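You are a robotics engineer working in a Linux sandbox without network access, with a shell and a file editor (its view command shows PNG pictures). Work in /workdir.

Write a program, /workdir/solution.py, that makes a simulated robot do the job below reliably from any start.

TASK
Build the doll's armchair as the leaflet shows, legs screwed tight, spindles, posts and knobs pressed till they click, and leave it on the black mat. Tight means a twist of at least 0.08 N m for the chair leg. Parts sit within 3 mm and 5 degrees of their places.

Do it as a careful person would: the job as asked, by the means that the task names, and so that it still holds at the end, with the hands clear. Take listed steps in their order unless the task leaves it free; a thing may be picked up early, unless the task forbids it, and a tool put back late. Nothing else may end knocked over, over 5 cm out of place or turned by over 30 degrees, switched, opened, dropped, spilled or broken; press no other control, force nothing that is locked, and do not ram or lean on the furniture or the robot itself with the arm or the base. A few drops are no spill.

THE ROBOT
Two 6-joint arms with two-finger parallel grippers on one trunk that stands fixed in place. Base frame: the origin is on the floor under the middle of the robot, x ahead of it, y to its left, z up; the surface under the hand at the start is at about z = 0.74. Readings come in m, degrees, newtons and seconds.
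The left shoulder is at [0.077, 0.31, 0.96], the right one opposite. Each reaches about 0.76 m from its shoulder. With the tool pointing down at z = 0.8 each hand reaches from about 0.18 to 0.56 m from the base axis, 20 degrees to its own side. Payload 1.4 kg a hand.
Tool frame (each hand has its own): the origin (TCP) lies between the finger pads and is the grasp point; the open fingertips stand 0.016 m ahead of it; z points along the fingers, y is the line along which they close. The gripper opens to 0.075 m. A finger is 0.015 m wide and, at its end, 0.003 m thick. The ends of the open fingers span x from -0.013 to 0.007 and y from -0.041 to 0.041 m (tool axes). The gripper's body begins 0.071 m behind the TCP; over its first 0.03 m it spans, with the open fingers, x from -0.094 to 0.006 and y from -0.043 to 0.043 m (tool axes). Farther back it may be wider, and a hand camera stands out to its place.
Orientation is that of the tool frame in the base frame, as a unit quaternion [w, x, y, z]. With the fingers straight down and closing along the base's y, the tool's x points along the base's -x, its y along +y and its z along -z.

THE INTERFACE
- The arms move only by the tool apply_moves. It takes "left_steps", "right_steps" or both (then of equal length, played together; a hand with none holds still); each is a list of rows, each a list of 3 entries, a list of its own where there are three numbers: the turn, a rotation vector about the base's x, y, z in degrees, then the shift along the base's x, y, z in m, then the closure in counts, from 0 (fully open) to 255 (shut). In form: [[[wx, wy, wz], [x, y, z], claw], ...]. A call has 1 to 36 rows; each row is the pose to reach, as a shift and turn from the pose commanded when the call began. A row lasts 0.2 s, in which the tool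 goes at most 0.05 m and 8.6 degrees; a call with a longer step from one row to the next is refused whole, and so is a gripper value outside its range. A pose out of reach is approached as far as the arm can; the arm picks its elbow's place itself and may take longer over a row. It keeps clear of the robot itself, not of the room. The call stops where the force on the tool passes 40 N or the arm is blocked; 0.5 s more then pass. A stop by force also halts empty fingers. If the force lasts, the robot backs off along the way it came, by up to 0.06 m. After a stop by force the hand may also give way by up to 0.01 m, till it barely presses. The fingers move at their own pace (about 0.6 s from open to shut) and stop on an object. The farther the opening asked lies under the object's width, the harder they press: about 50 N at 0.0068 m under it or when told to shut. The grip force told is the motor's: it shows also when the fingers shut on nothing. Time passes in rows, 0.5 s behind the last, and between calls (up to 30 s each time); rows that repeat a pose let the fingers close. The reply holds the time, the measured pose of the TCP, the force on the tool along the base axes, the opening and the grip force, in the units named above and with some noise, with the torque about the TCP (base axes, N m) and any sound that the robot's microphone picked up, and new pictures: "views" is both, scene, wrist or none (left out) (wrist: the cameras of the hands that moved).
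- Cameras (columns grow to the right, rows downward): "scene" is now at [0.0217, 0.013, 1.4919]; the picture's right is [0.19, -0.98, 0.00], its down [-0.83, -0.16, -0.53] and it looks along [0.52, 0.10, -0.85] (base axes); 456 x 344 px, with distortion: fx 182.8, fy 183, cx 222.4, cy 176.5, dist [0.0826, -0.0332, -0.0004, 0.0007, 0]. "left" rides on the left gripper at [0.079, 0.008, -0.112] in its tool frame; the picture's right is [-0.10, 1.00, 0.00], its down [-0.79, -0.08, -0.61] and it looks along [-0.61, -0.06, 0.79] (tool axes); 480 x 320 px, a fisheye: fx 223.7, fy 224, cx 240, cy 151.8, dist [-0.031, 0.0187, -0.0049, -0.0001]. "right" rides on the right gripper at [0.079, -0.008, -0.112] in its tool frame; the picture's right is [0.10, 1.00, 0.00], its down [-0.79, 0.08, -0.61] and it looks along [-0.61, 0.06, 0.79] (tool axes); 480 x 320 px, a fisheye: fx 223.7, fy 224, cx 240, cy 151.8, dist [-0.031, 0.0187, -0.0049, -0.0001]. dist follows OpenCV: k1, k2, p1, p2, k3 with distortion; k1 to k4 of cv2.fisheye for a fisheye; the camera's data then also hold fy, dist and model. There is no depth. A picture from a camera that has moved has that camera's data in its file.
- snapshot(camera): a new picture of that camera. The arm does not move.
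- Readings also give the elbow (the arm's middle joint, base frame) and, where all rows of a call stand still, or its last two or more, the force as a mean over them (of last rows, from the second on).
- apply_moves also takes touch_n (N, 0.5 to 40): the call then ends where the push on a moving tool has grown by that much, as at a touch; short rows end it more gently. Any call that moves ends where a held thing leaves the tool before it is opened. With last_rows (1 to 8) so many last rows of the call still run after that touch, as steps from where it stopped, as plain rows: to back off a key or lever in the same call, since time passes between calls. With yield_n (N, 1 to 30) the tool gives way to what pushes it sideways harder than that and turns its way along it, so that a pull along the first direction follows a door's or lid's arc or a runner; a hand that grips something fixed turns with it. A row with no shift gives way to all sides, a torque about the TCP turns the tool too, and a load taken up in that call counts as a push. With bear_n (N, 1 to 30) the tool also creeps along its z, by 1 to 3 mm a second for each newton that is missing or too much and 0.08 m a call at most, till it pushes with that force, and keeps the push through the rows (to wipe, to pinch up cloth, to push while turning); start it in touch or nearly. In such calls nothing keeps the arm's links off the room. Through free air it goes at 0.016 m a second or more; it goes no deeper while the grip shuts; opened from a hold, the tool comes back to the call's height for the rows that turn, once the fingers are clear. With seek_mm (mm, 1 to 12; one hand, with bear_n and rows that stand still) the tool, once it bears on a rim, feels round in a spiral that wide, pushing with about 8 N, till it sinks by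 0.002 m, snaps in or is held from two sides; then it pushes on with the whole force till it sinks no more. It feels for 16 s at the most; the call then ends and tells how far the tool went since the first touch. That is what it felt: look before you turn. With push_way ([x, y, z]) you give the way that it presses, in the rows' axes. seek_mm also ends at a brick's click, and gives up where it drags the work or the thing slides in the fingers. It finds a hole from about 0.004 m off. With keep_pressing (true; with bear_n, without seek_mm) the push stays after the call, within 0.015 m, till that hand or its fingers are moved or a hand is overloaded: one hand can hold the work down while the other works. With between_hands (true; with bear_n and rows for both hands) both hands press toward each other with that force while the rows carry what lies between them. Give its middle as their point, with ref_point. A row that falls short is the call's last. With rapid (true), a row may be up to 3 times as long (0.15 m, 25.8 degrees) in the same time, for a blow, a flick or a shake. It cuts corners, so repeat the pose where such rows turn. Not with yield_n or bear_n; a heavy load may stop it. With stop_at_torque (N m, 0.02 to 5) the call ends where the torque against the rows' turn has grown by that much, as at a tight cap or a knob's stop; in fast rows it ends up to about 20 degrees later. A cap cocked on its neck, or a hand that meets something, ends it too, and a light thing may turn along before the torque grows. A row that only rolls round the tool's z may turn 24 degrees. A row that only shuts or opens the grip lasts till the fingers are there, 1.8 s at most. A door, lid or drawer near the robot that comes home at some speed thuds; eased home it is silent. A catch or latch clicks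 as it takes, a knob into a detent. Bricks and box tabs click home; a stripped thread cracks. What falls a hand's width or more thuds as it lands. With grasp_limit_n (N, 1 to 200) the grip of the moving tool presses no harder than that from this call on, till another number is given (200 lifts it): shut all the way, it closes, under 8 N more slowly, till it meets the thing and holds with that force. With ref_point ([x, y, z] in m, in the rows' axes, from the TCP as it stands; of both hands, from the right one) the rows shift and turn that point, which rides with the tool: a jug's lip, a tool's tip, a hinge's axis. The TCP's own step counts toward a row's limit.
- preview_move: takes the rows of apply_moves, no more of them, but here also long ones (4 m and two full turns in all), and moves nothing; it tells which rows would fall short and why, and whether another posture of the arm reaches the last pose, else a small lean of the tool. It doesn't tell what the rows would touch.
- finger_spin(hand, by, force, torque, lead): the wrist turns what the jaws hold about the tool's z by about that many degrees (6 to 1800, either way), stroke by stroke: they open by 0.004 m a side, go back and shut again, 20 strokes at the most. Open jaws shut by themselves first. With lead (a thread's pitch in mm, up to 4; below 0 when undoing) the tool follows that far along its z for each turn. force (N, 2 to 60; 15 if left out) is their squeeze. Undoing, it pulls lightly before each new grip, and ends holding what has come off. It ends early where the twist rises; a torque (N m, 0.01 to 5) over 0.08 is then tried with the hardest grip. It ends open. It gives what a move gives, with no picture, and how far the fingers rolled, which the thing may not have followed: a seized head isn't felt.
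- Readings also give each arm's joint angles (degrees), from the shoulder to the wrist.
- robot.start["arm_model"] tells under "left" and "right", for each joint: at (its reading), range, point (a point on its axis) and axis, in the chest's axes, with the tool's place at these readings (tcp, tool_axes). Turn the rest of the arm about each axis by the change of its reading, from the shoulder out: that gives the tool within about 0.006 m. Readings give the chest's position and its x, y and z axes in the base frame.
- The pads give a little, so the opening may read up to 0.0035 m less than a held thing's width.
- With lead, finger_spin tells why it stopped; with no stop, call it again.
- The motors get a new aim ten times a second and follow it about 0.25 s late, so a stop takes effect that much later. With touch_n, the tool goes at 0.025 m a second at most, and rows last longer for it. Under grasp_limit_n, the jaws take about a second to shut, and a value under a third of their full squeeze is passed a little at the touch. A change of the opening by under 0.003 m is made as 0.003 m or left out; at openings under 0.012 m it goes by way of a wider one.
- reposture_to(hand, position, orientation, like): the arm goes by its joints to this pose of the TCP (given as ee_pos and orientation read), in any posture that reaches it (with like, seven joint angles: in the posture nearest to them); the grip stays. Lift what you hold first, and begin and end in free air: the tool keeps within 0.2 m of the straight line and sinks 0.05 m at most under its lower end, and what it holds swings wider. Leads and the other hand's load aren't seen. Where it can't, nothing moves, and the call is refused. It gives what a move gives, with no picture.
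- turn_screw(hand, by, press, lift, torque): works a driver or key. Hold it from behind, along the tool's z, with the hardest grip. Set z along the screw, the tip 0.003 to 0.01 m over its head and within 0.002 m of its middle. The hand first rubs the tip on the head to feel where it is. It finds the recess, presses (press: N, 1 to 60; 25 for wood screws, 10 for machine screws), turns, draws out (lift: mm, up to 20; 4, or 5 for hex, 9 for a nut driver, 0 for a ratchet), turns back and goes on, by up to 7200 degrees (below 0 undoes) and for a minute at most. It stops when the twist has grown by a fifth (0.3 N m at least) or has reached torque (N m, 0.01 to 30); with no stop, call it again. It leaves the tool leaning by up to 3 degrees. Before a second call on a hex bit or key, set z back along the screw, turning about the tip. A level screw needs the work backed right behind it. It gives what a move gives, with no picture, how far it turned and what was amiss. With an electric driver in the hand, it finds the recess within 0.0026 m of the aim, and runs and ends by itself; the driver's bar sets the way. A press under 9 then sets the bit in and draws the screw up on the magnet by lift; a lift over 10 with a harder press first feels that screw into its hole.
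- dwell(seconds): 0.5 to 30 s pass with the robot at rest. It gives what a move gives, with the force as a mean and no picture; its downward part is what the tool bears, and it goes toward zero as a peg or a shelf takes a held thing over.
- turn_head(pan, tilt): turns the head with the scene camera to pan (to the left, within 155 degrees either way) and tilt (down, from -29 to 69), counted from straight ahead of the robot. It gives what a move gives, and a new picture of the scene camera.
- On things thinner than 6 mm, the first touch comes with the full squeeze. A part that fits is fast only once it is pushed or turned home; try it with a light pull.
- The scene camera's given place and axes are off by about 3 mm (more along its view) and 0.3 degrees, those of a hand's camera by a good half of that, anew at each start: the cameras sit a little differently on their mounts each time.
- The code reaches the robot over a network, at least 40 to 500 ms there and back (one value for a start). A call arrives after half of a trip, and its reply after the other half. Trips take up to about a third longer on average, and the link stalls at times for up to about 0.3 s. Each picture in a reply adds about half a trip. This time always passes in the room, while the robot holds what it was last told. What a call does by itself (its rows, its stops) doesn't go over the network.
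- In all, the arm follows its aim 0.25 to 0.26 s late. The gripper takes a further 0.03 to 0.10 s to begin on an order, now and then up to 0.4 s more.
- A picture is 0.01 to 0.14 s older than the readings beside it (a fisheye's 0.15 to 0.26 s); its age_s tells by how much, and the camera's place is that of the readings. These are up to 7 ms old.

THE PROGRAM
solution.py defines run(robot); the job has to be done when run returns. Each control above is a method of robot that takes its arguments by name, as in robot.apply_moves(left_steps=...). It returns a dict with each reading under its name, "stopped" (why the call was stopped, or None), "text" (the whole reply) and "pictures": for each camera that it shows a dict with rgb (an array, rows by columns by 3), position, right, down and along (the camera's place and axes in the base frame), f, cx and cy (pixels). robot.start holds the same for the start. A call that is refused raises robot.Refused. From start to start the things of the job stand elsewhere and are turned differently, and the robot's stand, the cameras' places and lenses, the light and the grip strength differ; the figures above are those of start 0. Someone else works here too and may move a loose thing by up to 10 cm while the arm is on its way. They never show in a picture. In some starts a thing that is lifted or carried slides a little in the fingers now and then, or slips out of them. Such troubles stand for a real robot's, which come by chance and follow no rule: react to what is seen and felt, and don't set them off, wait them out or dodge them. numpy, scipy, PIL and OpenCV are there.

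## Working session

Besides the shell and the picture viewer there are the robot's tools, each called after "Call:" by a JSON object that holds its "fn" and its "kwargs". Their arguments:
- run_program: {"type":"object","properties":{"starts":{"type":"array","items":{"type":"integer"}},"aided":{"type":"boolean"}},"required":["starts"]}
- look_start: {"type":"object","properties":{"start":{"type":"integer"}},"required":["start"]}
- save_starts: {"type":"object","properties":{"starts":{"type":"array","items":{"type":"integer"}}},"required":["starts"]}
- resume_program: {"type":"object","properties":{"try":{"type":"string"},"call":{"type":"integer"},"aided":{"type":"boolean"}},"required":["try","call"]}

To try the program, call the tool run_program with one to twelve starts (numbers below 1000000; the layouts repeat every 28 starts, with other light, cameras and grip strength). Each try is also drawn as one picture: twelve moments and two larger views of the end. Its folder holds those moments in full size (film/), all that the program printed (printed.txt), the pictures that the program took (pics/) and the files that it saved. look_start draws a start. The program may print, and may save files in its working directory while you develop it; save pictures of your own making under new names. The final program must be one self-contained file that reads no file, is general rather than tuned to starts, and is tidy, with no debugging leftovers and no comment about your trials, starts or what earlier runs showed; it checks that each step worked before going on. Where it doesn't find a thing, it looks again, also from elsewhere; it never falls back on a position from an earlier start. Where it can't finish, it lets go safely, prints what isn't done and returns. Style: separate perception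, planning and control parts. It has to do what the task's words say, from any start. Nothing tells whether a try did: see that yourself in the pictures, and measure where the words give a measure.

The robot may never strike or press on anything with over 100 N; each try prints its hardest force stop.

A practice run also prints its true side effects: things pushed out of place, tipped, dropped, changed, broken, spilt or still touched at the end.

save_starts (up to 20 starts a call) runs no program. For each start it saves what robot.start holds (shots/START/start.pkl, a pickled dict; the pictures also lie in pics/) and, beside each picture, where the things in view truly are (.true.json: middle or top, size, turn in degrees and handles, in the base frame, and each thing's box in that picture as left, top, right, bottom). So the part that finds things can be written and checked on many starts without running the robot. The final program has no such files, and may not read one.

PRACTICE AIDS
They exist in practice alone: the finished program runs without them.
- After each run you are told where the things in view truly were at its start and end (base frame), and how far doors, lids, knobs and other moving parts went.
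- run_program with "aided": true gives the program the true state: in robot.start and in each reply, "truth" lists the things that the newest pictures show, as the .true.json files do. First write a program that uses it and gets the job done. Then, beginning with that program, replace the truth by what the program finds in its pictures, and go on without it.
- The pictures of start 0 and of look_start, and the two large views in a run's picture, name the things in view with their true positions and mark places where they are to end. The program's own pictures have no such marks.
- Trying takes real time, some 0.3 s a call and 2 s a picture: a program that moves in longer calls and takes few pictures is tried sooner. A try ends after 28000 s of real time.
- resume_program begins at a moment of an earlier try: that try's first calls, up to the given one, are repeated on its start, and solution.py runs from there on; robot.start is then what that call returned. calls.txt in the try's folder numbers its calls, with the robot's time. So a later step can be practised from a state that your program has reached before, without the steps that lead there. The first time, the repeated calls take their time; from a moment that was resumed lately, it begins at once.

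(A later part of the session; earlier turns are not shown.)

```bash
cd /workdir && cat src/b1_models.py src/b2_kinematics.py
```

```text
# ======================================================================================
# Models of the kit, the workplace and the hands. Shapes are in millimetres.
# Every part goes on along its own -z. The seat's origin is the middle of its top; x runs to its back.
# ======================================================================================

TABLE = 0.74
MAT_TOP = TABLE + 0.002
MAT_SIDE = 0.25
BENCH_SPAN = vec([(-0.225, -0.48), (0.48, 0.48)])

# Log ratios of red to green and of green to blue, and a quarter of the log brightness, all against the bench.
TINTS = {"bench": (0, 0, 0), "mat": (0.18, -0.22, -0.1), "border": (0.38, 0.1, 0.11), "rack": (0.41, 0.13, 0.03),
         "paper": (0.24, -0.17, 0.05), "maple": (0.36, 0.1, 0.07), "cherry": (0.63, 0.11, 0.03),
         "walnut": (0.52, 0.14, -0.11), "robot": (0.19, -0.16, -0.15), "steel": (0.23, -0.18, 0.08)}


def millimetres(*values):
    return vec(*values) / 1000


def through(x, y, bottom, top, radius):
    return [Hole(x, y, top, radius, 1), Hole(x, y, bottom, radius, -1)]


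STUDS = mirrored([(-55.5, 64), (58.5, 64)])
SPINDLE_HOLES = [(58, 32), (58, 0), (58, -32)]
TALL_POST_HOLES = mirrored([(58, 64)])
SHORT_POST_HOLES = mirrored([(-33, 64)])
POST_FOOT = [(0, 5), (12, 5), (12.01, 9), (16, 9), (18, 8), (28, 8), (36, 9.1), (44, 8.6), (56, 6.4), (62, 8.5), (66, 9)]

SHAPES = {
    "seat": [Board(mirrored([(-75, 71.5), (-63.3, 84), (64.6, 80), (75, 69.6)]), -18, 0, "cherry")]
    + [Turning([(-29, 2), (-18, 2)], "steel", (x, y, 0)) for x, y in STUDS],
    "leg": [Turning([(0, 12), (18, 11.6), (20, 11.6), (24, 6.6), (28, 9.8), (30, 10.4), (33, 6.6), (42, 9.6), (52, 11.7),
                     (60, 11.9), (72, 9.8), (83, 7.4), (86, 9.2), (100, 6.6)], "maple")],
    "spindle": [Turning([(0, 4), (12, 4.9), (22, 5.9), (28, 4.5), (45, 6.1), (60, 6.6), (72, 6.1), (90, 4.3), (97, 5.4),
                         (104, 4.5), (125, 3.8), (143, 3.3), (156, 2.8)], "walnut")],
    "tall post": [Turning(POST_FOOT + [(66.01, 6), (146, 6), (146.01, 4), (184, 4)], "maple")],
    "short post": [Turning(POST_FOOT + [(66.01, 4), (82, 4)], "maple")],
    "arm": [Board(mirrored([(-64.6, 8), (-55.6, 15.3), (57.6, 12.6), (64.6, 7.5)]), 0, 14, "cherry")]
    + through(-41.5, 0, 0, 14, 4.3) + through(49.7, 0, 0, 14, 6.3),
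    "crest": [Board(mirrored([(-10, 76.3), (-6.3, 80), (6.3, 80), (10, 76.3)]), 0, 26, "cherry")]
    + through(0, 64, 0, 26, 4.3) + through(0, -64, 0, 26, 4.3),
    "knob": [Turning([(0, 8), (3, 9.1), (7, 9.5), (11, 9.3), (15, 8.3), (19, 5.9), (24, 1.8)], "walnut"), Hole(0, 0, 0, 4.5, -1)],
}


class Seating(NamedTuple):
    """A place on the chair: what goes there, its pose when home, and how high above that it first meets the chair."""
    name: str
    pose: np.ndarray
    mouth: float


def seatings(name, places, height, mouth, turned=0):
    return [Seating(name, pose(millimetres(x, y, height)) @ turn(x=turned), mouth / 1000) for x, y in places]


LEG_SEATINGS = seatings("leg", STUDS, -18, 11, 180)
UPPER_SEATINGS = [seatings("spindle", SPINDLE_HOLES, -12, 12), seatings("tall post", TALL_POST_HOLES, -12, 12),
                  seatings("short post", SHORT_POST_HOLES, -12, 12), seatings("arm", mirrored([(8.4, 64)]), 54, 118),
                  seatings("crest", [(58, 0)], 134, 38), seatings("knob", TALL_POST_HOLES, 160, 12)]
INLAY = millimetres([(-10, y, 18) for y in range(-40, 41, 5)])


def lying(name, foot, head):
    """The pose of a turned part that rests on its side, touching at two heights of its profile."""
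    shape = SHAPES[name][0]
    (low, high), (wide, narrow) = millimetres(foot, head), shape.radius_at(millimetres(foot, head))
    return on_table(name, turn(y=90 + math.degrees(math.atan2(wide - narrow, high - low))))


def on_table(name, T):
    """A part turned like this, resting on the plane z = 0 with its middle over the origin."""
    balls = carry_probes(T, SHAPES[name][0].probes)
    middle = carry(T, SHAPES[name][0].centre)
    return shift(-middle[0], -middle[1], -(balls[:, 2] - balls[:, 3]).min()) @ T


# The ways in which each part can lie on the bench.
RESTS = {"seat": [on_table("seat", turn(x=180))],
         "leg": [lying("leg", 5, 60), on_table("leg", np.eye(4))],
         "spindle": [lying("spindle", 60, 97)],
         "tall post": [lying("tall post", 66, 146), lying("tall post", 36, 66)],
         "short post": [lying("short post", 16, 66)],
         "arm": [on_table("arm", np.eye(4)), on_table("arm", turn(x=90))],
         "crest": [on_table("crest", turn(y=angle)) for angle in (0, 90, -90, 180)],
         "knob": [lying("knob", 6, 9), on_table("knob", np.eye(4))]}

# A rack: its middle from the mat's middle, its size, the height of the rods' feet, their pitch, and the rods.
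RACKS = [((110, 256), (52, 221, 28), 6, 56, ["leg"] * 4),
         ((0, -235), (36, 128, 20), 8, 46, ["spindle"] * 3),
         ((110, -260), (44, 188, 20), 8, 48, ["tall post"] * 2 + ["short post"] * 2)]

MAT = [Board(oblong(250, 250), 0, 2, "mat")]
BENCH = [Board(mirrored([(-210.5, 464.5), (465, 464.5)]), -1, 0, "bench")]
BENCH_BORDER = [Board(mirrored([(-225, 480), (480, 480)]), -30, -0.2, "border")]
NEIGHBOURS = [Board([(x, side * y) for x in (-300, 700) for y in (545, 1000)], -30, 30, None) for side in (1, -1)]
LEAFLET = [Solid(millimetres(mirrored([(0, 212, 0), (152, 212, 263), (170, 212, 0)])), "paper")]
PEDESTAL = [Board(mirrored([(-70, 405), (157, 405)]), 600, 893, "robot"), Turning([(893, 40), (1450, 25)], "robot", (-40, 0, 0))]


def finger_shapes(side):
    """One finger, in the tool's axes, with its pad in the plane y = 0."""
    knuckle = [(5, -0.5, -8), (5, 6.9, -8), (-22, -0.5, -8), (-22, 6.9, -8)]
    root = [(x, y, -50.7) for x in (5, -65) for y in (3.3, 24.5)]
    tip = [(x, y, 16) for x in (5, -5.3) for y in (0, 2.9)] + [(-13.3, 0, 7.7), (-13.3, 3.9, 7.7)]
    carrier = [(x, y, z) for x in (5, -90) for y in (3.3, 25) for z in (-58, -71)]
    return [Solid(millimetres(corners) * (1, side, 1), "robot") for corners in (tip + knuckle, knuckle + root, root + carrier)]


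FINGERS = {side: finger_shapes(side) for side in (1, -1)}
HOUSING = [Board(mirrored([(-94, 43), (6, 43)]), -92, -63, "robot"), Turning([(-200, 30), (-92, 30)], "robot", (-44, 0, 0))]
CAMERA = [Board(mirrored([(64, 22), (98, 22)]), -135, -100, "robot"), Board(mirrored([(-20, 12), (64, 12)]), -135, -112, "robot")]

# The arm's links: the number of the joint that carries each, its place there, and its shapes.
LINKS = [(1, np.eye(4), [Turning([(-40, 42), (305, 42)], "robot")]),
         (2, shift(z=0.06) @ turn(y=90), [Turning([(-45, 48), (30, 48), (50, 33), (210, 33), (220, 42), (285, 42)], "robot")]),
         (3, shift(z=0.025) @ turn(y=90), [Turning([(0, 40), (74, 40)], "robot")]),
         (3, shift(0.074), [Turning([(-35, 36), (100, 38)], "robot")])]


# ======================================================================================
# The arms' kinematics. Joints: base yaw, shoulder, elbow, wrist pitch, wrist yaw, roll.
# ======================================================================================

UPPER_ARM = 0.264
FOREARM = (0.245, 0.060)
WRIST_LINK = 0.074
WRIST_IN_TOOL = vec(-0.044, 0, -0.1663)
TOOL_AT_REST = np.array([[0.0, 0, 1], [0, 1, 0], [-1, 0, 0]])
JOINT_AXES = (2, 1, 1, 1, 2, 0)
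JOINT_LIMITS = vec([(-100, 100), (-88, 118), (2, 175), (-88, 88), (-88, 88), (-118, 118)])


def tool_pose(position, bearing=0.0, lean=0.0, roll=0.0):
    """A tool pose that leans from straight down towards a bearing, and is then rolled about its own z."""
    return pose(position) @ turn(z=bearing) @ turn(y=180 - lean) @ turn(z=roll)


def turns(axis, angles):
    """A stack of turns about one axis."""
    out = np.tile(np.eye(4), np.shape(angles) + (1, 1))
    i, j = (axis + 1) % 3, (axis + 2) % 3
    out[..., i, i] = out[..., j, j] = np.cos(np.radians(angles))
    out[..., j, i] = np.sin(np.radians(angles))
    out[..., i, j] = -out[..., j, i]
    return out


def leeway(q):
    """How many degrees the joints keep from their limits, and the arm from being stretched out."""
    free = np.minimum(q - JOINT_LIMITS[:, 0], JOINT_LIMITS[:, 1] - q).min(-1)
    return np.nan_to_num(np.minimum(free, (q[..., 2] - 24) / 2), nan=-90)


class Linkage:
    """One arm. Its methods take single poses or joint vectors as well as stacks of them."""

    def __init__(self, side):
        self.sign = 1 if side == "left" else -1
        self.foot = vec(0.06, 0.3 * self.sign, 0.96)
        self.offsets = [pose(self.foot), shift(0.02), shift(z=UPPER_ARM) @ turn(y=-90),
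                        shift(FOREARM[0], 0, FOREARM[1]), shift(WRIST_LINK), np.eye(4)]
        self.flange = pose(rotation=TOOL_AT_REST) @ pose(-WRIST_IN_TOOL)

    def links(self, q):
        """The frames at the six joints, and at the tool."""
        steps = [offset @ turns(axis, q[..., i]) for i, (offset, axis) in enumerate(zip(self.offsets, JOINT_AXES))]
        return list(itertools.accumulate(steps + [self.flange], np.matmul))

    def tool(self, q):
        return self.links(q)[-1]

    def jacobian(self, q):
        """The tool's turn and shift, in base axes, for a radian of each joint."""
        links = self.links(q)
        axes = np.array([link[:3, k] for link, k in zip(links, JOINT_AXES)])
        levers = origin(links[-1]) - np.array([origin(link) for link in links[:6]])
        return np.vstack([axes.T, np.cross(axes, levers).T])

    def joints(self, T):
        """The joint angles for a tool pose; not a number if the arm is too short. Limits are not checked."""
        wrist = T[..., :3, :3] @ WRIST_IN_TOOL + origin(T) - self.foot
        base = np.arctan2(wrist[..., 1], wrist[..., 0])
        hand = turns(2, -np.degrees(base))[..., :3, :3] @ T[..., :3, :3] @ TOOL_AT_REST.T
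        pitch = np.pi / 2 + wrap(np.arctan2(-hand[..., 2, 0], hand[..., 0, 0]) - np.pi / 2, 2 * np.pi)
        out = np.hypot(wrist[..., 0], wrist[..., 1]) - 0.02 - WRIST_LINK * np.cos(pitch)
        up = wrist[..., 2] + WRIST_LINK * np.sin(pitch)
        forearm = math.hypot(*FOREARM)
        cosine = (out ** 2 + up ** 2 - UPPER_ARM ** 2 - forearm ** 2) / (2 * UPPER_ARM * forearm)
        bend = np.arccos(np.where(np.abs(cosine) < 1, cosine, np.nan))
        shoulder = np.arctan2(out, up) - np.arctan2(forearm * np.sin(bend), UPPER_ARM + forearm * np.cos(bend))
        elbow = bend + math.atan2(FOREARM[1], FOREARM[0])
        yaw, roll = np.arcsin(np.clip(hand[..., 1, 0], -1, 1)), np.arctan2(-hand[..., 1, 2], hand[..., 1, 1])
        return np.degrees(np.stack([base, shoulder, elbow, pitch - shoulder - elbow + np.pi / 2, yaw, roll], -1))
```

```bash
cd /workdir && cat src/c_vision.py
```

```text
# ======================================================================================
# Perception: cameras, and fitting the outlines of known things to pictures.
# ======================================================================================

PIXEL_ORIGIN = -0.5
EDGE_NOISE = 1.0


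class View(Frame):
    """A picture and the pose of the camera that took it."""

    def __init__(self, picture, local=None, doubt=None, parent=None):
        super().__init__(self.reported(picture) if local is None else local, doubt, parent)
        self.focal = vec(picture["f"], picture.get("fy", picture["f"]))
        self.middle = vec(picture["cx"], picture["cy"])
        self.dist = vec(picture["dist"])
        self.fisheye = picture["model"] == "fisheye"
        self.rgb = np.asarray(picture["rgb"], np.float32)
        self.size = vec(self.rgb.shape[1], self.rgb.shape[0])
        self.smooth = cv2.GaussianBlur(self.rgb, (0, 0), 0.6)

    @staticmethod
    def reported(picture):
        u, _, vt = np.linalg.svd(np.stack([picture[k] for k in ("right", "down", "along")], 1))
        return pose(picture["position"], u @ vt)

    def _bend(self, r):
        k = self.dist
        r = np.minimum(r, 1.7)
        if self.fisheye:
            return 1 + r ** 2 * (k[0] + r ** 2 * (k[1] + r ** 2 * (k[2] + r ** 2 * k[3])))
        return 1 + r ** 2 * (k[0] + r ** 2 * (k[1] + r ** 2 * k[4]))

    def _skew(self, m):
        if self.fisheye:
            return 0.0
        x, y, (p1, p2) = m[..., 0], m[..., 1], self.dist[2:4]
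        return np.stack([2 * p1 * x * y + p2 * (3 * x * x + y * y), p1 * (x * x + 3 * y * y) + 2 * p2 * x * y], -1)

    def project(self, points):
        local = carry(inverse(self.T), points)
        off = np.hypot(local[..., 0], local[..., 1]) + 1e-12
        r = np.arctan2(off, local[..., 2])
        if not self.fisheye:
            r = np.tan(np.minimum(r, 1.3))
        m = local[..., :2] * (r / off)[..., None]
        return (m * self._bend(r)[..., None] + self._skew(m)) * self.focal + self.middle + PIXEL_ORIGIN

    def rays(self, pixels):
        bent = (np.asarray(pixels, float) - self.middle - PIXEL_ORIGIN) / self.focal
        m = bent
        for _ in range(6):
            m = (bent - self._skew(m)) / self._bend(np.linalg.norm(m, axis=-1))[..., None]
        r = np.linalg.norm(m, axis=-1, keepdims=True) + 1e-12
        angle = r if self.fisheye else np.arctan(r)
        return np.concatenate([m / r * np.sin(angle), np.cos(angle)], -1) @ self.T[:3, :3].T

    def on_level(self, pixels, z):
        rays = self.rays(pixels)
        return self.position + rays * ((z - self.position[2]) / rays[..., 2:])

    def shows(self, pixels, margin=3):
        inside = ((pixels > margin) & (pixels < self.size - 1 - margin)).all(-1)
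        if self.fisheye:
            inside &= np.linalg.norm(pixels - self.size / 2, axis=-1) < 0.49 * self.size[0] - margin
        return inside

    def colours(self, pixels):
        pixels = np.asarray(pixels, np.float32)
        grid = pixels.reshape(len(pixels), -1, 2)
        found = cv2.remap(self.smooth, grid, None, cv2.INTER_CUBIC, borderMode=cv2.BORDER_REPLICATE)
        return found.reshape(pixels.shape[:-1] + (3,))


def tint(rgb):
    """Log colour ratios and log brightness. Their differences do not depend on exposure or colour cast."""
    log = np.log(np.maximum(rgb, 0) + 6.0)
    return np.stack([log[..., 0] - log[..., 1], log[..., 1] - log[..., 2], log.mean(-1) / 4], -1)


def cast(eye, rays, things):
    """For each ray, the range and the tint of the first thing that it meets."""
    ranges, tints = np.full(len(rays), np.inf), np.full((len(rays), 3), np.nan)
    for thing in things:
        back = inverse(thing.T)
        local_eye, local_rays = carry(back, eye), rays @ back[:3, :3].T
        for shape in thing.shapes:
            to_centre = shape.centre - local_eye
            near = np.flatnonzero(to_centre @ to_centre - np.maximum(local_rays @ to_centre, 0) ** 2 < shape.radius ** 2)
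            if len(near):
                met = shape.range_along(local_eye, local_rays[near])
                first = met < ranges[near]
                ranges[near[first]] = met[first]
                tints[near[first]] = TINTS.get(shape.material, np.nan)
    return ranges, tints


class Outline:
    """Points on the outlines that some things should show in a view, and the edges found across them."""

    STEP = 0.5

    def __init__(self, view, things, scene, pitch=4.0):
        self.view, self.things = view, things
        points, tangents, owners, creased = [np.zeros((0, 3))], [np.zeros((0, 3))], [np.zeros(0, int)], [np.zeros(0, bool)]
        for index, thing in enumerate(things):
            T = thing.T
            eye = carry(inverse(T), view.position)
            for shape in thing.shapes:
                for p, t in shape.outline(eye, pitch / view.focal[0]):
                    points.append(carry(T, p))
                    tangents.append(t @ T[:3, :3].T)
                    owners.append(np.full(len(p), index))
                    creased.append(np.full(len(p), isinstance(shape, Board)))
        on = view.shows(view.project(np.concatenate(points)))
        points, tangents, owners, creased = (np.concatenate(values)[on] for values in (points, tangents, owners, creased))
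        pixels = view.project(points)
        along = unit(view.project(points + 1e-4 * tangents) - pixels)
        normals = along[:, ::-1] * (1, -1)
        depth = np.linalg.norm(points - view.position, axis=1)
        sides = [cast(view.position, view.rays(pixels + side * normals), scene) for side in (-2.0, 2.0)]
        slack = 0.004 + 0.03 * depth
        near, far = np.minimum(sides[0][0], sides[1][0]), np.maximum(sides[0][0], sides[1][0])
        contrast = (sides[1][1] - sides[0][1])[:, :2]
        seam = ~creased & (far < depth + slack) & (contrast == 0).all(1)
        on = (near > depth - 3 * slack) & (far > depth - slack) & ~seam
        self.points, self.owners, self.pixels = points[on], owners[on], pixels[on]
        self.along, self.normals = along[on], normals[on]
        self.contrast = contrast[on]

    def jacobian(self, frames):
        """How far each point moves across its edge, in pixels, for a twist of each frame."""
        moved = [self.view.project(self.points + 1e-5 * axis) - self.pixels for axis in np.eye(3)]
        gradient = np.stack([(m * self.normals).sum(1) for m in moved], 1) / 1e-5
        blocks = []
        for frame in frames:
            T = frame.T
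            moves = vec([frame in thing.lineage() for thing in self.things])[self.owners] - (frame in self.view.lineage())
            block = np.c_[np.cross(self.points - origin(T), gradient) @ T[:3, :3], gradient @ T[:3, :3]]
            blocks.append(block * moves[:, None])
        return blocks

    def edges(self, reach):
        """For offsets across each point: how well an edge there suits it, and that edge's exact offset."""
        offsets = np.arange(-reach - 2, reach + 2 + self.STEP, self.STEP)
        if not len(self.pixels):
            return np.zeros((0, len(offsets) - 8)), np.zeros((0, len(offsets) - 8))
        line = self.pixels[:, None] + offsets[:, None] * self.normals[:, None]
        strips = [self.view.colours(line + k * self.along[:, None]) for k in (-1.2, 0, 1.2)]
        profile = np.mean(strips, 0)
        brightness = (profile[:, 8:] + profile[:, :-8]).mean(-1) / 2
        slope = np.linalg.norm(profile[:, 2:] - profile[:, :-2], axis=-1)
        before, here, after = slope[:, 2:-4], slope[:, 3:-3], slope[:, 4:-2]
        peak = (here > before) & (here >= after)
        exact = offsets[4:-4] + self.STEP * np.where(peak, (after - before) / (2 * (2 * here - before - after) + 1e-6), 0)
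        askew = np.linalg.norm(strips[2] - strips[0], axis=-1)[:, 4:-4] / 2.4
        strength = np.maximum(here - 0.7 * askew - 1.5, 0) / (2.5 + 0.04 * brightness)
        hue = tint(profile)[..., :2]
        misfit = np.linalg.norm(hue[:, 8:] - hue[:, :-8] - self.contrast[:, None], axis=-1)
        allowed = 0.1 + 0.4 * np.linalg.norm(self.contrast, axis=-1, keepdims=True)
        suits = np.nan_to_num(0.1 + 0.9 * np.exp(-0.5 * (misfit / allowed) ** 2), nan=0.6)
        return peak * self.view.shows(line[:, 4:-4], 1) * suits * strength ** 2 / (1 + strength ** 2), exact

    def support(self, thing=None):
        """The share of a thing's outline that the picture bears out, and the number of points judged."""
        on = np.ones(len(self.points), bool) if thing is None else self.owners == self.things.index(thing)
        if not on.any():
            return 0.0, 0
        merit, exact = self.edges(2)
        return float(np.minimum(2 * merit * (np.abs(exact) < 1.0), 1).max(1)[on].mean()), int(on.sum())


def best_offsets(J, mean, merit, exact, reach, trials):
    """The unknowns x, with prior N(mean, I), for which the offsets J x meet the most edges."""
    rows = np.arange(len(J))
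    starts = [np.zeros(len(mean))]
    width = 1.5
    if trials:
        width = max(1.5, reach / 7)
        field = gaussian_filter1d(maximum_filter1d(merit, int(2 * width) | 1, axis=1), 2 * width, axis=1)
        guesses = mean + np.random.default_rng(0).standard_normal((trials, len(mean))) * 1.2
        some = rows[::1 + len(rows) // 500]
        cells = np.clip((guesses @ J[some].T + reach) / Outline.STEP + 0.5, 0, field.shape[1] - 1).astype(int)
        starts += list(guesses[np.argsort(-field[some, cells].sum(1))[:7]])
    order = np.argsort(-merit, axis=1)[:, :6]
    merit, exact = merit[rows[:, None], order], exact[rows[:, None], order]
    results = []
    for x in starts:
        for sigma in np.geomspace(width * 1.3, 0.55, 9 if trials else 5):
            weight = merit * np.exp(-0.5 * ((exact - (J @ x)[:, None]) / sigma) ** 2)
            score = np.log1p(weight.sum(1) / 0.15).sum()
            weight /= weight.sum(1, keepdims=True) + 0.15
            noise = max(EDGE_NOISE, sigma) ** 2
            information = J.T @ (J * weight.sum(1)[:, None]) / noise
            x = np.linalg.solve(information + np.eye(len(x)), J.T @ (weight * exact).sum(1) / noise + mean)
        results.append((0.3 * score - 0.5 * length(x - mean) ** 2, x, information))
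    return max(results, key=lambda result: result[0])[1:]


def fit(frames, sightings, rounds=3):
    """Adjust uncertain frames so that outlines meet edges. A sighting is (view, things to match, things that hide)."""
    priors = [frame.local for frame in frames]
    roots = [frame.doubt for frame in frames]
    state = np.zeros(6 * len(frames))
    for attempt in range(rounds):
        outlines = [Outline(*sighting) for sighting in sightings]
        J = np.vstack([np.hstack([block @ root for block, root in zip(outline.jacobian(frames), roots)])
                       for outline in outlines])
        if not len(J):
            return outlines
        wide = float(np.clip(3 * np.percentile(np.linalg.norm(J, axis=1), 80), 4, 30))
        reach = int(wide if attempt == 0 else 4 if attempt == rounds - 1 else max(4, wide / 3))
        merit, exact = map(np.vstack, zip(*[outline.edges(reach) for outline in outlines]))
        step, information = best_offsets(J, -state, merit, exact, reach, 1500 if attempt == 0 and reach > 4 else 0)
        state += step
        for i, frame in enumerate(frames):
            frame.local = priors[i] @ pose_of(roots[i] @ state[6 * i:6 * i + 6])
    covariance = np.linalg.inv(information + np.eye(len(state)))
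    for i, frame in enumerate(frames):
        frame.doubt = roots[i] @ np.linalg.cholesky(covariance[6 * i:6 * i + 6, 6 * i:6 * i + 6])
    return [Outline(*sighting) for sighting in sightings]


class Evidence:
    """Where a view shows a material that the known scene does not explain: +1 there, -1 where not, 0 where it cannot tell."""

    def __init__(self, view, scene, material, highest):
        self.view, self.stride = view, 2 if view.fisheye else 1
        pixels = np.stack(np.meshgrid(*[np.arange(0, size, self.stride) for size in view.size]), -1)
        ranges, expected = np.full(pixels.shape[:2], np.inf), np.full(pixels.shape[:2] + (3,), np.nan)
        rays, on = view.rays(pixels), view.shows(pixels)
        on &= rays[..., 2] < -0.1
        ranges[on], expected[on] = cast(view.position, rays[on], scene)
        seen = tint(view.smooth[::self.stride, ::self.stride])
        known = np.isfinite(expected[..., 0])
        surplus = seen - expected
        surplus -= np.median(surplus[known], 0) if known.any() else 0
        towards = TINTS[material] - expected
        apart = np.linalg.norm(towards, axis=-1)
        share = (surplus * towards).sum(-1) / (apart ** 2 + 1e-6)
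        astray = np.linalg.norm(surplus - np.clip(share, 0, 1.3)[..., None] * towards, axis=-1)
        heights = view.position[2] + np.where(known, ranges, 0) * rays[..., 2]
        unsure = cv2.dilate((~known | ~(apart > 0.15) | (heights > highest)).astype(np.uint8), np.ones((3, 3), np.uint8))
        self.map = np.nan_to_num(np.clip(5 * (share - 0.45), -1, 1) * np.clip(2 - astray / 0.11, 0, 1)) * (1 - unsure)
        self.pixels = pixels[self.map > 0.3]

    def at(self, points):
        cells = np.round(self.view.project(points) / self.stride).astype(int)
        inside = ((cells >= 0) & (cells < self.map.shape[::-1])).all(-1)
        cells = np.clip(cells, 0, np.array(self.map.shape[::-1]) - 1)
        return self.map[cells[..., 1], cells[..., 0]] * inside

    def likeness(self, shape, poses):
        """For each pose of a shape, about 1 if the material fills it and not the bench around it."""
        body = carry(poses, shape.probes[::1 + len(shape.probes) // 60, :3] * 0.92 + 0.08 * shape.centre)
        around = carry(poses, halo(shape))
        aside = np.abs(around[..., 2] - carry(poses, shape.centre[None])[..., 2]) < 0.008
        inner, outer = self.at(body), self.at(around) * aside
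        filled = inner.sum(1) / (np.abs(inner).sum(1) + 0.2 * inner.shape[1])
        return 1.2 * filled - np.maximum(outer, 0).sum(1) / (aside.sum(1) + 1)


def halo(shape, distance=0.009):
    """Points all round a shape, at some distance from it."""
    balls = shape.probes[::1 + len(shape.probes) // 40]
    ways = unit(vec([way for way in itertools.product((-1, 0, 1), repeat=3) if np.count_nonzero(way) in (1, 2)]))
    points = (balls[:, None, :3] + (balls[:, None, 3:] + distance) * ways).reshape(-1, 3)
    points = points[shape.clearance(points) > 0.8 * distance]
    return points[::1 + len(points) // 150]


def find_mat(view):
    """Roughly where the mat's middle is: a square that is not green, amid green, between the racks."""
    step = 0.004
    xs, ys = np.arange(0.05, 0.85, step), np.arange(-0.7, 0.7, step)
    ground = np.stack([*np.meshgrid(xs, ys, indexing="ij"), np.full((len(xs), len(ys)), TABLE)], -1)
    seen = tint(view.colours(view.project(ground)))
    green = seen[..., 0] < np.percentile(seen[30:140, 75:275, 0], 25) + 0.11
    x, y = np.meshgrid(np.arange(-45, 46) * step, np.arange(-100, 101) * step, indexing="ij")
    off = np.maximum(np.abs(x), np.abs(y))
    pattern = 1.0 * (off < MAT_SIDE / 2 + 0.03) - 2.0 * (off < MAT_SIDE / 2)
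    for middle, size, *_ in RACKS:
        pattern -= (np.abs(x - middle[0] / 1000) < size[0] / 2000) & (np.abs(y - middle[1] / 1000) < size[1] / 2000)
    score = cv2.filter2D(2.0 * green - 1, -1, pattern, borderType=cv2.BORDER_CONSTANT)
    score[(xs < 0.25) | (xs > 0.6)] = score[:, np.abs(ys) > 0.3] = -np.inf
    return ground[np.unravel_index(score.argmax(), score.shape)]
```

```bash
cd /workdir && cat src/d_world.py src/e_planning.py
```

```text
# ======================================================================================
# Perception: what the program believes about its hands, the workplace and the parts.
# ======================================================================================

BACKLASH = vec(0.13, 0.06, 0.06, 0.1, 0.1, 0.08)
RESTING = spread(tilt=0.05, yaw=1.0, xy=0.0015, z=0.0001)


def widen(doubt, more):
    return np.linalg.cholesky(doubt @ doubt.T + more @ more.T + 1e-14 * np.eye(6))


class Misreading:
    """A Kalman filter for how far a hand truly is from where its motors read it, as a twist in the tool's axes."""

    LOCAL = spread(tilt=0.25, yaw=0.25, xy=0.0012, z=0.0012)
    RANGE = 25.0

    def __init__(self, linkage):
        self.linkage, self.last = linkage, vec(0, 30, 90, 30, 0, 0)
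        self.mean = np.zeros(self.features(self.last).shape[1])
        self.covariance = np.eye(len(self.mean))

    def features(self, q):
        T, J, angle = self.linkage.tool(q), self.linkage.jacobian(q), np.radians(q)
        to_tool = np.kron(np.eye(2), T[:3, :3].T)
        per_degree = np.radians(to_tool @ J)
        of_base = np.block([[np.eye(3), np.zeros((3, 3))], [np.cross(np.eye(3), origin(T) - self.linkage.foot).T, np.eye(3)]])
        waves = [0.6 + 0 * q, 0.6 * np.sin(angle), 0.6 * np.cos(angle), 0.25 * np.sin(2 * angle), 0.25 * np.cos(2 * angle), 1.2 * J[5]]
        return np.hstack([self.LOCAL, spread(2.5, 2.5, 0.002, 0.002), to_tool @ of_base @ spread(0.3, 0.4, 0.003, 0.002)]
                         + [per_degree * wave for wave in waves])

    def _moved_to(self, q):
        kept = np.ones(len(self.mean))
        kept[:6] = 0.97 * math.exp(-length(q - self.last) / self.RANGE)
        return kept * self.mean, np.outer(kept, kept) * self.covariance + np.diag(1 - kept ** 2)

    def expected(self, q):
        """The twist at these joint angles, and the root of its covariance."""
        H, (mean, covariance) = self.features(q), self._moved_to(q)
        return H @ mean, np.linalg.cholesky(H @ covariance @ H.T)

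    def learn(self, q, twist, doubt):
        """Take over what a picture made of the expected twist."""
        H, (mean, covariance) = self.features(q), self._moved_to(q)
        before = H @ covariance @ H.T
        gain = covariance @ H.T @ np.linalg.inv(before)
        self.mean = mean + gain @ (twist - H @ mean)
        self.covariance = covariance - gain @ (before - doubt @ doubt.T) @ gain.T
        self.last = q


class Hand(Frame):
    """An arm and its gripper. The frame is the true pose of the tool."""

    def __init__(self, side, reply):
        super().__init__(np.eye(4))
        self.side, self.linkage = side, Linkage(side)
        self.misreading = Misreading(self.linkage)
        self.held = self.q = None
        self.read(reply)
        mount = inverse(self.reading) @ View.reported(reply["pictures"][side])
        self.camera = Frame(mount, spread(0.2, 0.2, 0.0018, 0.0018), self)

    def read(self, reply):
        quaternion = np.roll(reply[self.side + "_orientation"], -1)
        motors = self.linkage.joints(pose(reply[self.side + "_ee_pos"], Rotation.from_quat(quaternion).as_matrix()))
        self.q = motors if self.q is None else np.clip(self.q, motors - BACKLASH, motors + BACKLASH)
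        self.reading = self.linkage.tool(self.q)
        self.width = reply[self.side + "_gripper_width"]
        self.force = vec(reply.get(self.side + "_mean force", reply[self.side + "_wrist_force"]))
        self.torque = vec(reply[self.side + "_ft_torque"])
        twist, self.doubt = self.misreading.expected(self.q)
        self.local = self.reading @ pose_of(twist)
        self.things = self.body(self, self.q, self.width)

    def body(self, tool, q, width):
        """The fingers, the housing, the camera's case and the links, for a tool frame and its joint angles."""
        frames = self.linkage.links(q)
        things = [Thing("finger", shapes, shift(y=sign * width / 2), parent=tool) for sign, shapes in FINGERS.items()]
        things += [Thing("housing", HOUSING, np.eye(4), parent=tool), Thing("camera", CAMERA, np.eye(4), parent=tool)]
        return things + [Thing("link", shapes, frames[joint] @ place) for joint, place, shapes in LINKS]

    def body_at(self, T, width):
        return self.body(Frame(T), self.rough_joints(T), width)

    def learn(self):
        self.misreading.learn(self.q, twist_of(inverse(self.reading) @ self.local), self.doubt)

    def error_at(self, q):
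        return pose_of(self.misreading.expected(q)[0])

    def rough_joints(self, T):
        """About what the joints read when the tool is truly at this pose, or at each of a stack."""
        return self.linkage.joints(T @ inverse(self.error_at(vec(0, 30, 90, 30, 0, 0))))

    def joints_for(self, T):
        q = self.rough_joints(T)
        for _ in range(2):
            if np.isnan(q).any():
                break
            q = self.linkage.joints(T @ inverse(self.error_at(q)))
        return q


class Part(Thing):
    """A part of the kit. Its state is unseen, racked, loose, held or mounted."""

    def __init__(self, name, local=None, parent=None, state="unseen"):
        super().__init__(name, SHAPES[name], np.eye(4) if local is None else local, RESTING, parent)
        self.state = state

    @property
    def middle(self):
        return carry(self.T, self.shapes[0].centre)


class World:
    def __init__(self, reply):
        self.hands = [Hand(side, reply) for side in ("left", "right")]
        self.station = Frame(shift(z=TABLE))
        self.head = None
        self.mat, self.bench, self.border = (Thing(name, shapes, np.eye(4), parent=self.station) for name, shapes in
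                                             (("mat", MAT), ("bench", BENCH), ("border", BENCH_BORDER)))
        self.leaflet = Thing("leaflet", LEAFLET, shift(0.17), parent=self.station)
        self.pedestal = Thing("pedestal", PEDESTAL, np.eye(4))
        self.racks, self.parts = [], [Part(name) for name in ("seat", "arm", "arm", "crest", "knob", "knob")]
        self.chair = self.parts[0]
        for middle, (depth, width, height), foot, pitch, rods in RACKS:
            rack = Thing("rack", [Board(oblong(depth, width), 0, height, "rack")], shift(*millimetres(middle)), parent=self.station)
            self.racks.append(rack)
            self.parts += [Part(name, pose(millimetres(0, pitch * (i - (len(rods) - 1) / 2), foot)), rack, "racked")
                           for i, name in enumerate(rods)]

    def other(self, hand):
        return self.hands[hand is self.hands[0]]

    def assembly(self, part):
        """A part and all that is mounted on it."""
        return [other for other in self.parts if part in other.lineage()]

    def surroundings(self):
        fixtures = [self.mat, self.bench, self.border, self.leaflet, self.pedestal] + self.racks
        return fixtures + [part for part in self.parts if part.state != "unseen"]

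    def scene(self, view):
        """All that may show in a view."""
        return self.surroundings() + [thing for hand in self.hands for thing in hand.things
                                      if not (thing.name == "camera" and hand in view.lineage())]

    def view(self, name, picture):
        if name == "scene":
            return View(picture, np.eye(4), parent=self.head)
        return View(picture, np.eye(4), parent=self.hands[name == "right"].camera)

    def update(self, pictures, subjects=()):
        """Fit the hands and these parts to new pictures. The workplace and the racked rods are the landmarks."""
        views = [self.view(name, picture) for name, picture in pictures.items()]
        matched = [self.mat, self.bench] + self.racks + [part for part in self.parts if part.state == "racked"]
        matched += [part for part in self.parts if part not in matched and any(s in part.lineage() for s in subjects)]
        hands = [hand for hand in self.hands if any(hand in frame.lineage() for frame in views + list(subjects))]
        outlines = fit(hands + list(subjects), [(view, matched, self.scene(view)) for view in views])
        for hand in hands:
            hand.learn()
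        return outlines

    def calibrate(self, hand, picture):
        """Find how a camera sits on its hand, from the fingers in its picture."""
        view = self.view(hand.side, picture)
        tips = [Thing("finger", finger.shapes[:2], finger.local, parent=hand) for finger in hand.things[:2]]
        return fit([hand.camera], [(view, tips, self.scene(view))])

    def survey(self, picture):
        """Find the workplace and the leaflet in a picture of the scene camera. Tells whether that worked."""
        self.head = Frame(View.reported(picture), spread(0.3, 0.3, 0.003, 0.005))
        view = self.view("scene", picture)
        self.station.local, self.station.doubt = pose(find_mat(view)), spread(yaw=2, xy=0.008)
        landmarks = [self.mat, self.bench] + self.racks + [part for part in self.parts if part.state == "racked"]
        found = fit([self.head, self.station], [(view, landmarks, self.scene(view))], 4)[0].support()[0] > 0.5
        tried = []
        for y, yaw in itertools.product((-0.08, 0, 0.08), (-9, 9)):
            self.leaflet.local, self.leaflet.doubt = shift(0.215, y) @ turn(z=yaw), spread(yaw=5, xy=0.03)
            outline = fit([self.leaflet], [(view, [self.leaflet], self.scene(view))], 4)[0]
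            tried.append((np.prod(outline.support()), self.leaflet.local))
        self.leaflet.local = max(tried, key=lambda trial: trial[0])[1]
        return found

    def evidence(self, view, part):
        scene = [thing for thing in self.scene(view) if thing not in self.assembly(part)]
        return Evidence(view, scene, part.shapes[0].material, TABLE + 0.01)

    def on_bench(self, points, margin=0.0):
        local = carry(inverse(self.station.T), points)[..., :2]
        return ((local > BENCH_SPAN[0] + margin) & (local < BENCH_SPAN[1] - margin)).all(-1)

    def floor_at(self, point):
        return MAT_TOP if np.abs(carry(inverse(self.station.T), point)[:2]).max() < MAT_SIDE / 2 else TABLE

    def guesses(self, part, evidence, near=None, within=1.0):
        """The likeliest ways for a part to lie where a view shows its material."""
        shape, found = part.shapes[0], []
        for rank, rest in enumerate(RESTS[part.name]):
            spots = evidence.view.on_level(evidence.pixels, TABLE + carry(rest, shape.centre)[2])
            spots = spots[self.on_bench(spots) & (near is None or np.linalg.norm((spots - near)[:, :2], axis=1) < within)]
            pitch = max(0.003, shape.radius / 18)
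            spots = spots[np.unique(np.round(spots / pitch), axis=0, return_index=True)[1]]
            yaws = turns(2, np.arange(0, 180, 7.5 if shape.radius > 0.02 else 45))
            for some in np.array_split(spots, 1 + len(spots) // 100) if len(spots) else []:
                poses = (np.array([shift(x, y, self.floor_at((x, y, 0))) for x, y, _ in some])[:, None] @ yaws @ rest).reshape(-1, 4, 4)
                scores = evidence.likeness(shape, poses) - 0.02 * rank
                found += [(scores[i], poses[i]) for i in np.argsort(-scores)[:2]]
        return sorted(found, key=lambda guess: -guess[0])

    def spot(self, part, view, near=None, within=1.0):
        """Look for a part lying on the bench. If the view shows it, it is set there."""
        evidence = self.evidence(view, part)
        guesses = self.guesses(part, evidence, near, within)
        if not guesses or guesses[0][0] < 0.5:
            return False
        part.parent, part.local, part.state = None, guesses[0][1], "loose"
        self.identify(part, view)
        return True

    def identify(self, part, view):
        """Try the ways in which a part may lie about where it is believed to be, and keep the one that suits best."""
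        shape, tried = part.shapes[0], []
        middle = carry(part.T, shape.centre)
        stubby = np.ptp(shape.probes[:, :3], axis=0).max() < 2 * np.median(np.ptp(shape.probes[:, :3], axis=0))
        for rank, rest in enumerate(RESTS[part.name]):
            lengthwise = np.eye(3)[np.ptp(shape.probes[:, :3], axis=0).argmax()]
            facing = heading(part.T[:3, :3] @ lengthwise) - heading(rest[:3, :3] @ lengthwise)
            for yaw in facing + np.arange(0, 360, 180 if not stubby else 90 if shape.radius > 0.02 else 45):
                stand = Frame(shift(*middle[:2], self.floor_at(middle)) @ turn(z=yaw), spread(yaw=15 if shape.radius < 0.02 else 4, xy=0.004))
                part.parent, part.local = stand, rest
                outline = fit([stand], [(view, self.assembly(part), self.scene(view))], 4)[0]
                tried.append((outline.support()[0] - 0.03 * (rank > 0), part.T))
        part.parent, part.local, part.doubt = None, max(tried, key=lambda trial: trial[0])[1], RESTING
        return max(trial[0] for trial in tried)


# ======================================================================================
# Planning: clearances and routes.
# ======================================================================================

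ROUTE_MARGIN = 0.015
JOINT_LEVERS = vec(0.45, 0.45, 0.35, 0.28, 0.22, 0.12)


class Stuck(Exception):
    """A step cannot be done, or did not work."""


def clearance(probes, obstacles, enough=0.03):
    """For each set of balls in a stack, the least distance to any obstacle; what is beyond enough is not told apart."""
    least = np.full(len(probes), enough)
    if not probes.size:
        return least
    middles = (probes[..., :3].min(1) + probes[..., :3].max(1)) / 2
    radii = (np.linalg.norm(probes[..., :3] - middles[:, None], axis=-1) + probes[..., 3]).max(1)
    for thing in obstacles:
        near = np.flatnonzero(thing.clearance(middles) < radii + enough)
        if len(near):
            least[near] = np.minimum(least[near], (thing.clearance(probes[near, :, :3]) - probes[near, :, 3]).min(1))
    return least


class Space:
    """The room that one hand has to move in, at some opening and with what it holds.

    Unless others are given, the other hand counts where it is now. With bare, the load is left out.
    """

    def __init__(self, world, hand, width=None, ignoring=(), others=None, bare=False):
        self.hand = hand
        width = hand.width if width is None else width
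        load = world.assembly(hand.held) if hand.held else []
        things = world.surroundings() + (world.other(hand).things if others is None else others)
        self.floor = [world.mat, world.border]
        self.obstacles = [thing for thing in things if thing not in [*load, *ignoring, *self.floor, world.bench]]
        self.obstacles.append(Thing("neighbours", NEIGHBOURS, np.eye(4), parent=world.station))
        fingers, housing, camera = (np.vstack([carry_probes(thing.local, thing.probes) for thing in things])
                                    for things in np.split(np.array(hand.body(None, hand.q, width)[:4]), (2, 3)))
        for group in (fingers, housing, camera):
            group[:, 3] += 0.03 * np.maximum(np.linalg.norm(group[:, :3], axis=1) - 0.02, 0)
        self.groups = [fingers, housing, camera] + [carry_probes(inverse(hand.T) @ part.T, part.probes) for part in load if not bare]
        self.error = hand.error_at(hand.q)

    def clearance(self, q, tools=None):
        """The clearance at each of a stack of joint vectors. The fingers may come nearer to the bench than the rest."""
        frames = self.hand.linkage.links(q)
        tools = frames[-1] @ self.error if tools is None else tools
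        stacks = [carry_probes(tools, group) for group in self.groups]
        stacks += [carry_probes(frames[joint] @ place, shapes[0].probes[:-16:6]) for joint, place, shapes in LINKS[1:]]
        over_bench = [clearance(stack, self.floor) for stack in stacks]
        over_bench[0] += 0.005 * (over_bench[0] > -0.0005)
        return np.min(over_bench + [clearance(stack, self.obstacles) for stack in stacks], axis=0)

    def clearance_at(self, tools):
        """The clearance at each of a stack of true tool poses; negative where the arm cannot get there."""
        q = self.hand.rough_joints(tools)
        return np.where(leeway(q) > 1, self.clearance(np.nan_to_num(q), tools), -1.0)

    def withdrawal(self, T):
        """A pose straight back from T, in the plane of the pads, where the hand is well clear; None if there is none."""
        distances, angles = np.arange(0, 0.091, 0.0075), np.radians(vec(0, 25, 50, 75, -25))
        ways = T @ np.array([[shift(d * math.sin(a), 0, -d * math.cos(a)) for d in distances] for a in angles])
        room = self.clearance_at(ways.reshape(-1, 4, 4)).reshape(ways.shape[:2])
        free = np.minimum.accumulate(room[:, 1:], axis=1) > np.clip(room[0, 0] - 0.001, -0.003, 0.002)
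        merit = np.minimum(room, ROUTE_MARGIN)[:, 1:] - 0.05 * np.abs(distances[1:] - 0.05) - 0.002 * np.abs(angles)[:, None]
        return ways[:, 1:][free][merit[free].argmax()] if free.any() else None

    def passes(self, a, b, room_a, room_b):
        """Whether the straight way between two joint vectors is free. Near its ends it may be as tight as they are."""
        span = length(np.radians(b - a) * JOINT_LEVERS)
        share = np.linspace(0, 1, int(span / 0.012) + 3)[1:-1]
        needed = np.minimum(ROUTE_MARGIN, np.minimum(room_a + 0.1 * span * share, room_b + 0.1 * span * (1 - share))) - 0.002
        return all((self.clearance(a + np.outer(share[i::3], b - a)) > needed[i::3]).all() for i in range(min(3, len(share))))

    def waypoints(self, start, goal, count):
        """Postures above and around the straight way."""
        random = np.random.default_rng(count)
        share = np.clip(random.uniform(-0.3, 1.3, (count, 1)), 0, 1)
        tools = self.hand.linkage.tool(start + share * (goal - start) + random.normal(0, 1, (count, 6)) * count / 25)
        tools[:, :3, 3] += random.uniform((-0.1, -0.06, 0), (0.03, 0.06, 0.3), (count, 3)) * random.uniform(0.2, 1, (count, 1))
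        q = self.hand.linkage.joints(tools)
        q[:, 3:] = np.clip(q[:, 3:], JOINT_LIMITS[3:, 0] + 6, JOINT_LIMITS[3:, 1] - 6)
        return q[leeway(q) > 4]

    def route(self, goal):
        """Joint vectors that lead to the goal on free straight ways."""
        ends = np.array([self.hand.q, goal])
        end_room = self.clearance(ends)
        if self.passes(*ends, *end_room):
            return [goal]
        for count in (100, 400):
            vias = self.waypoints(*ends, count)
            room = self.clearance(vias)
            nodes, room = np.vstack([ends, vias[room > ROUTE_MARGIN]]), np.r_[end_room, room[room > ROUTE_MARGIN]]
            cost = np.linalg.norm(np.radians(nodes[:, None] - nodes) * JOINT_LEVERS, axis=-1) + 0.02
            cost += 0.5 * (np.maximum(1.0 - origin(self.hand.linkage.tool(nodes))[:, 2], 0) + 4 * (0.03 - room))
            cost[0, 1], free = np.inf, set()
            for _ in range(count // 2):
                way = cheapest_way(cost, 0, 1)
                if way is None:
                    break
                for a, b in zip(way, way[1:]):
                    if (a, b) not in free and not self.passes(nodes[a], nodes[b], room[a], room[b]):
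                        cost[a, b] = np.inf
                        cost[:, b] += 0.03 * (b != 1)
                        cost[a] += 0.03 * (a != 0)
                        break
                    free.add((a, b))
                else:
                    return list(nodes[way[1:]])
        raise Stuck(f"no free way for the {self.hand.side} hand")


def cheapest_way(cost, start, goal):
    total, before = dijkstra(np.where(np.isfinite(cost), cost, 0), indices=start, return_predecessors=True)
    if not np.isfinite(total[goal]):
        return None
    way = [goal]
    while way[0] != start:
        way.insert(0, before[way[0]])
    return way
```

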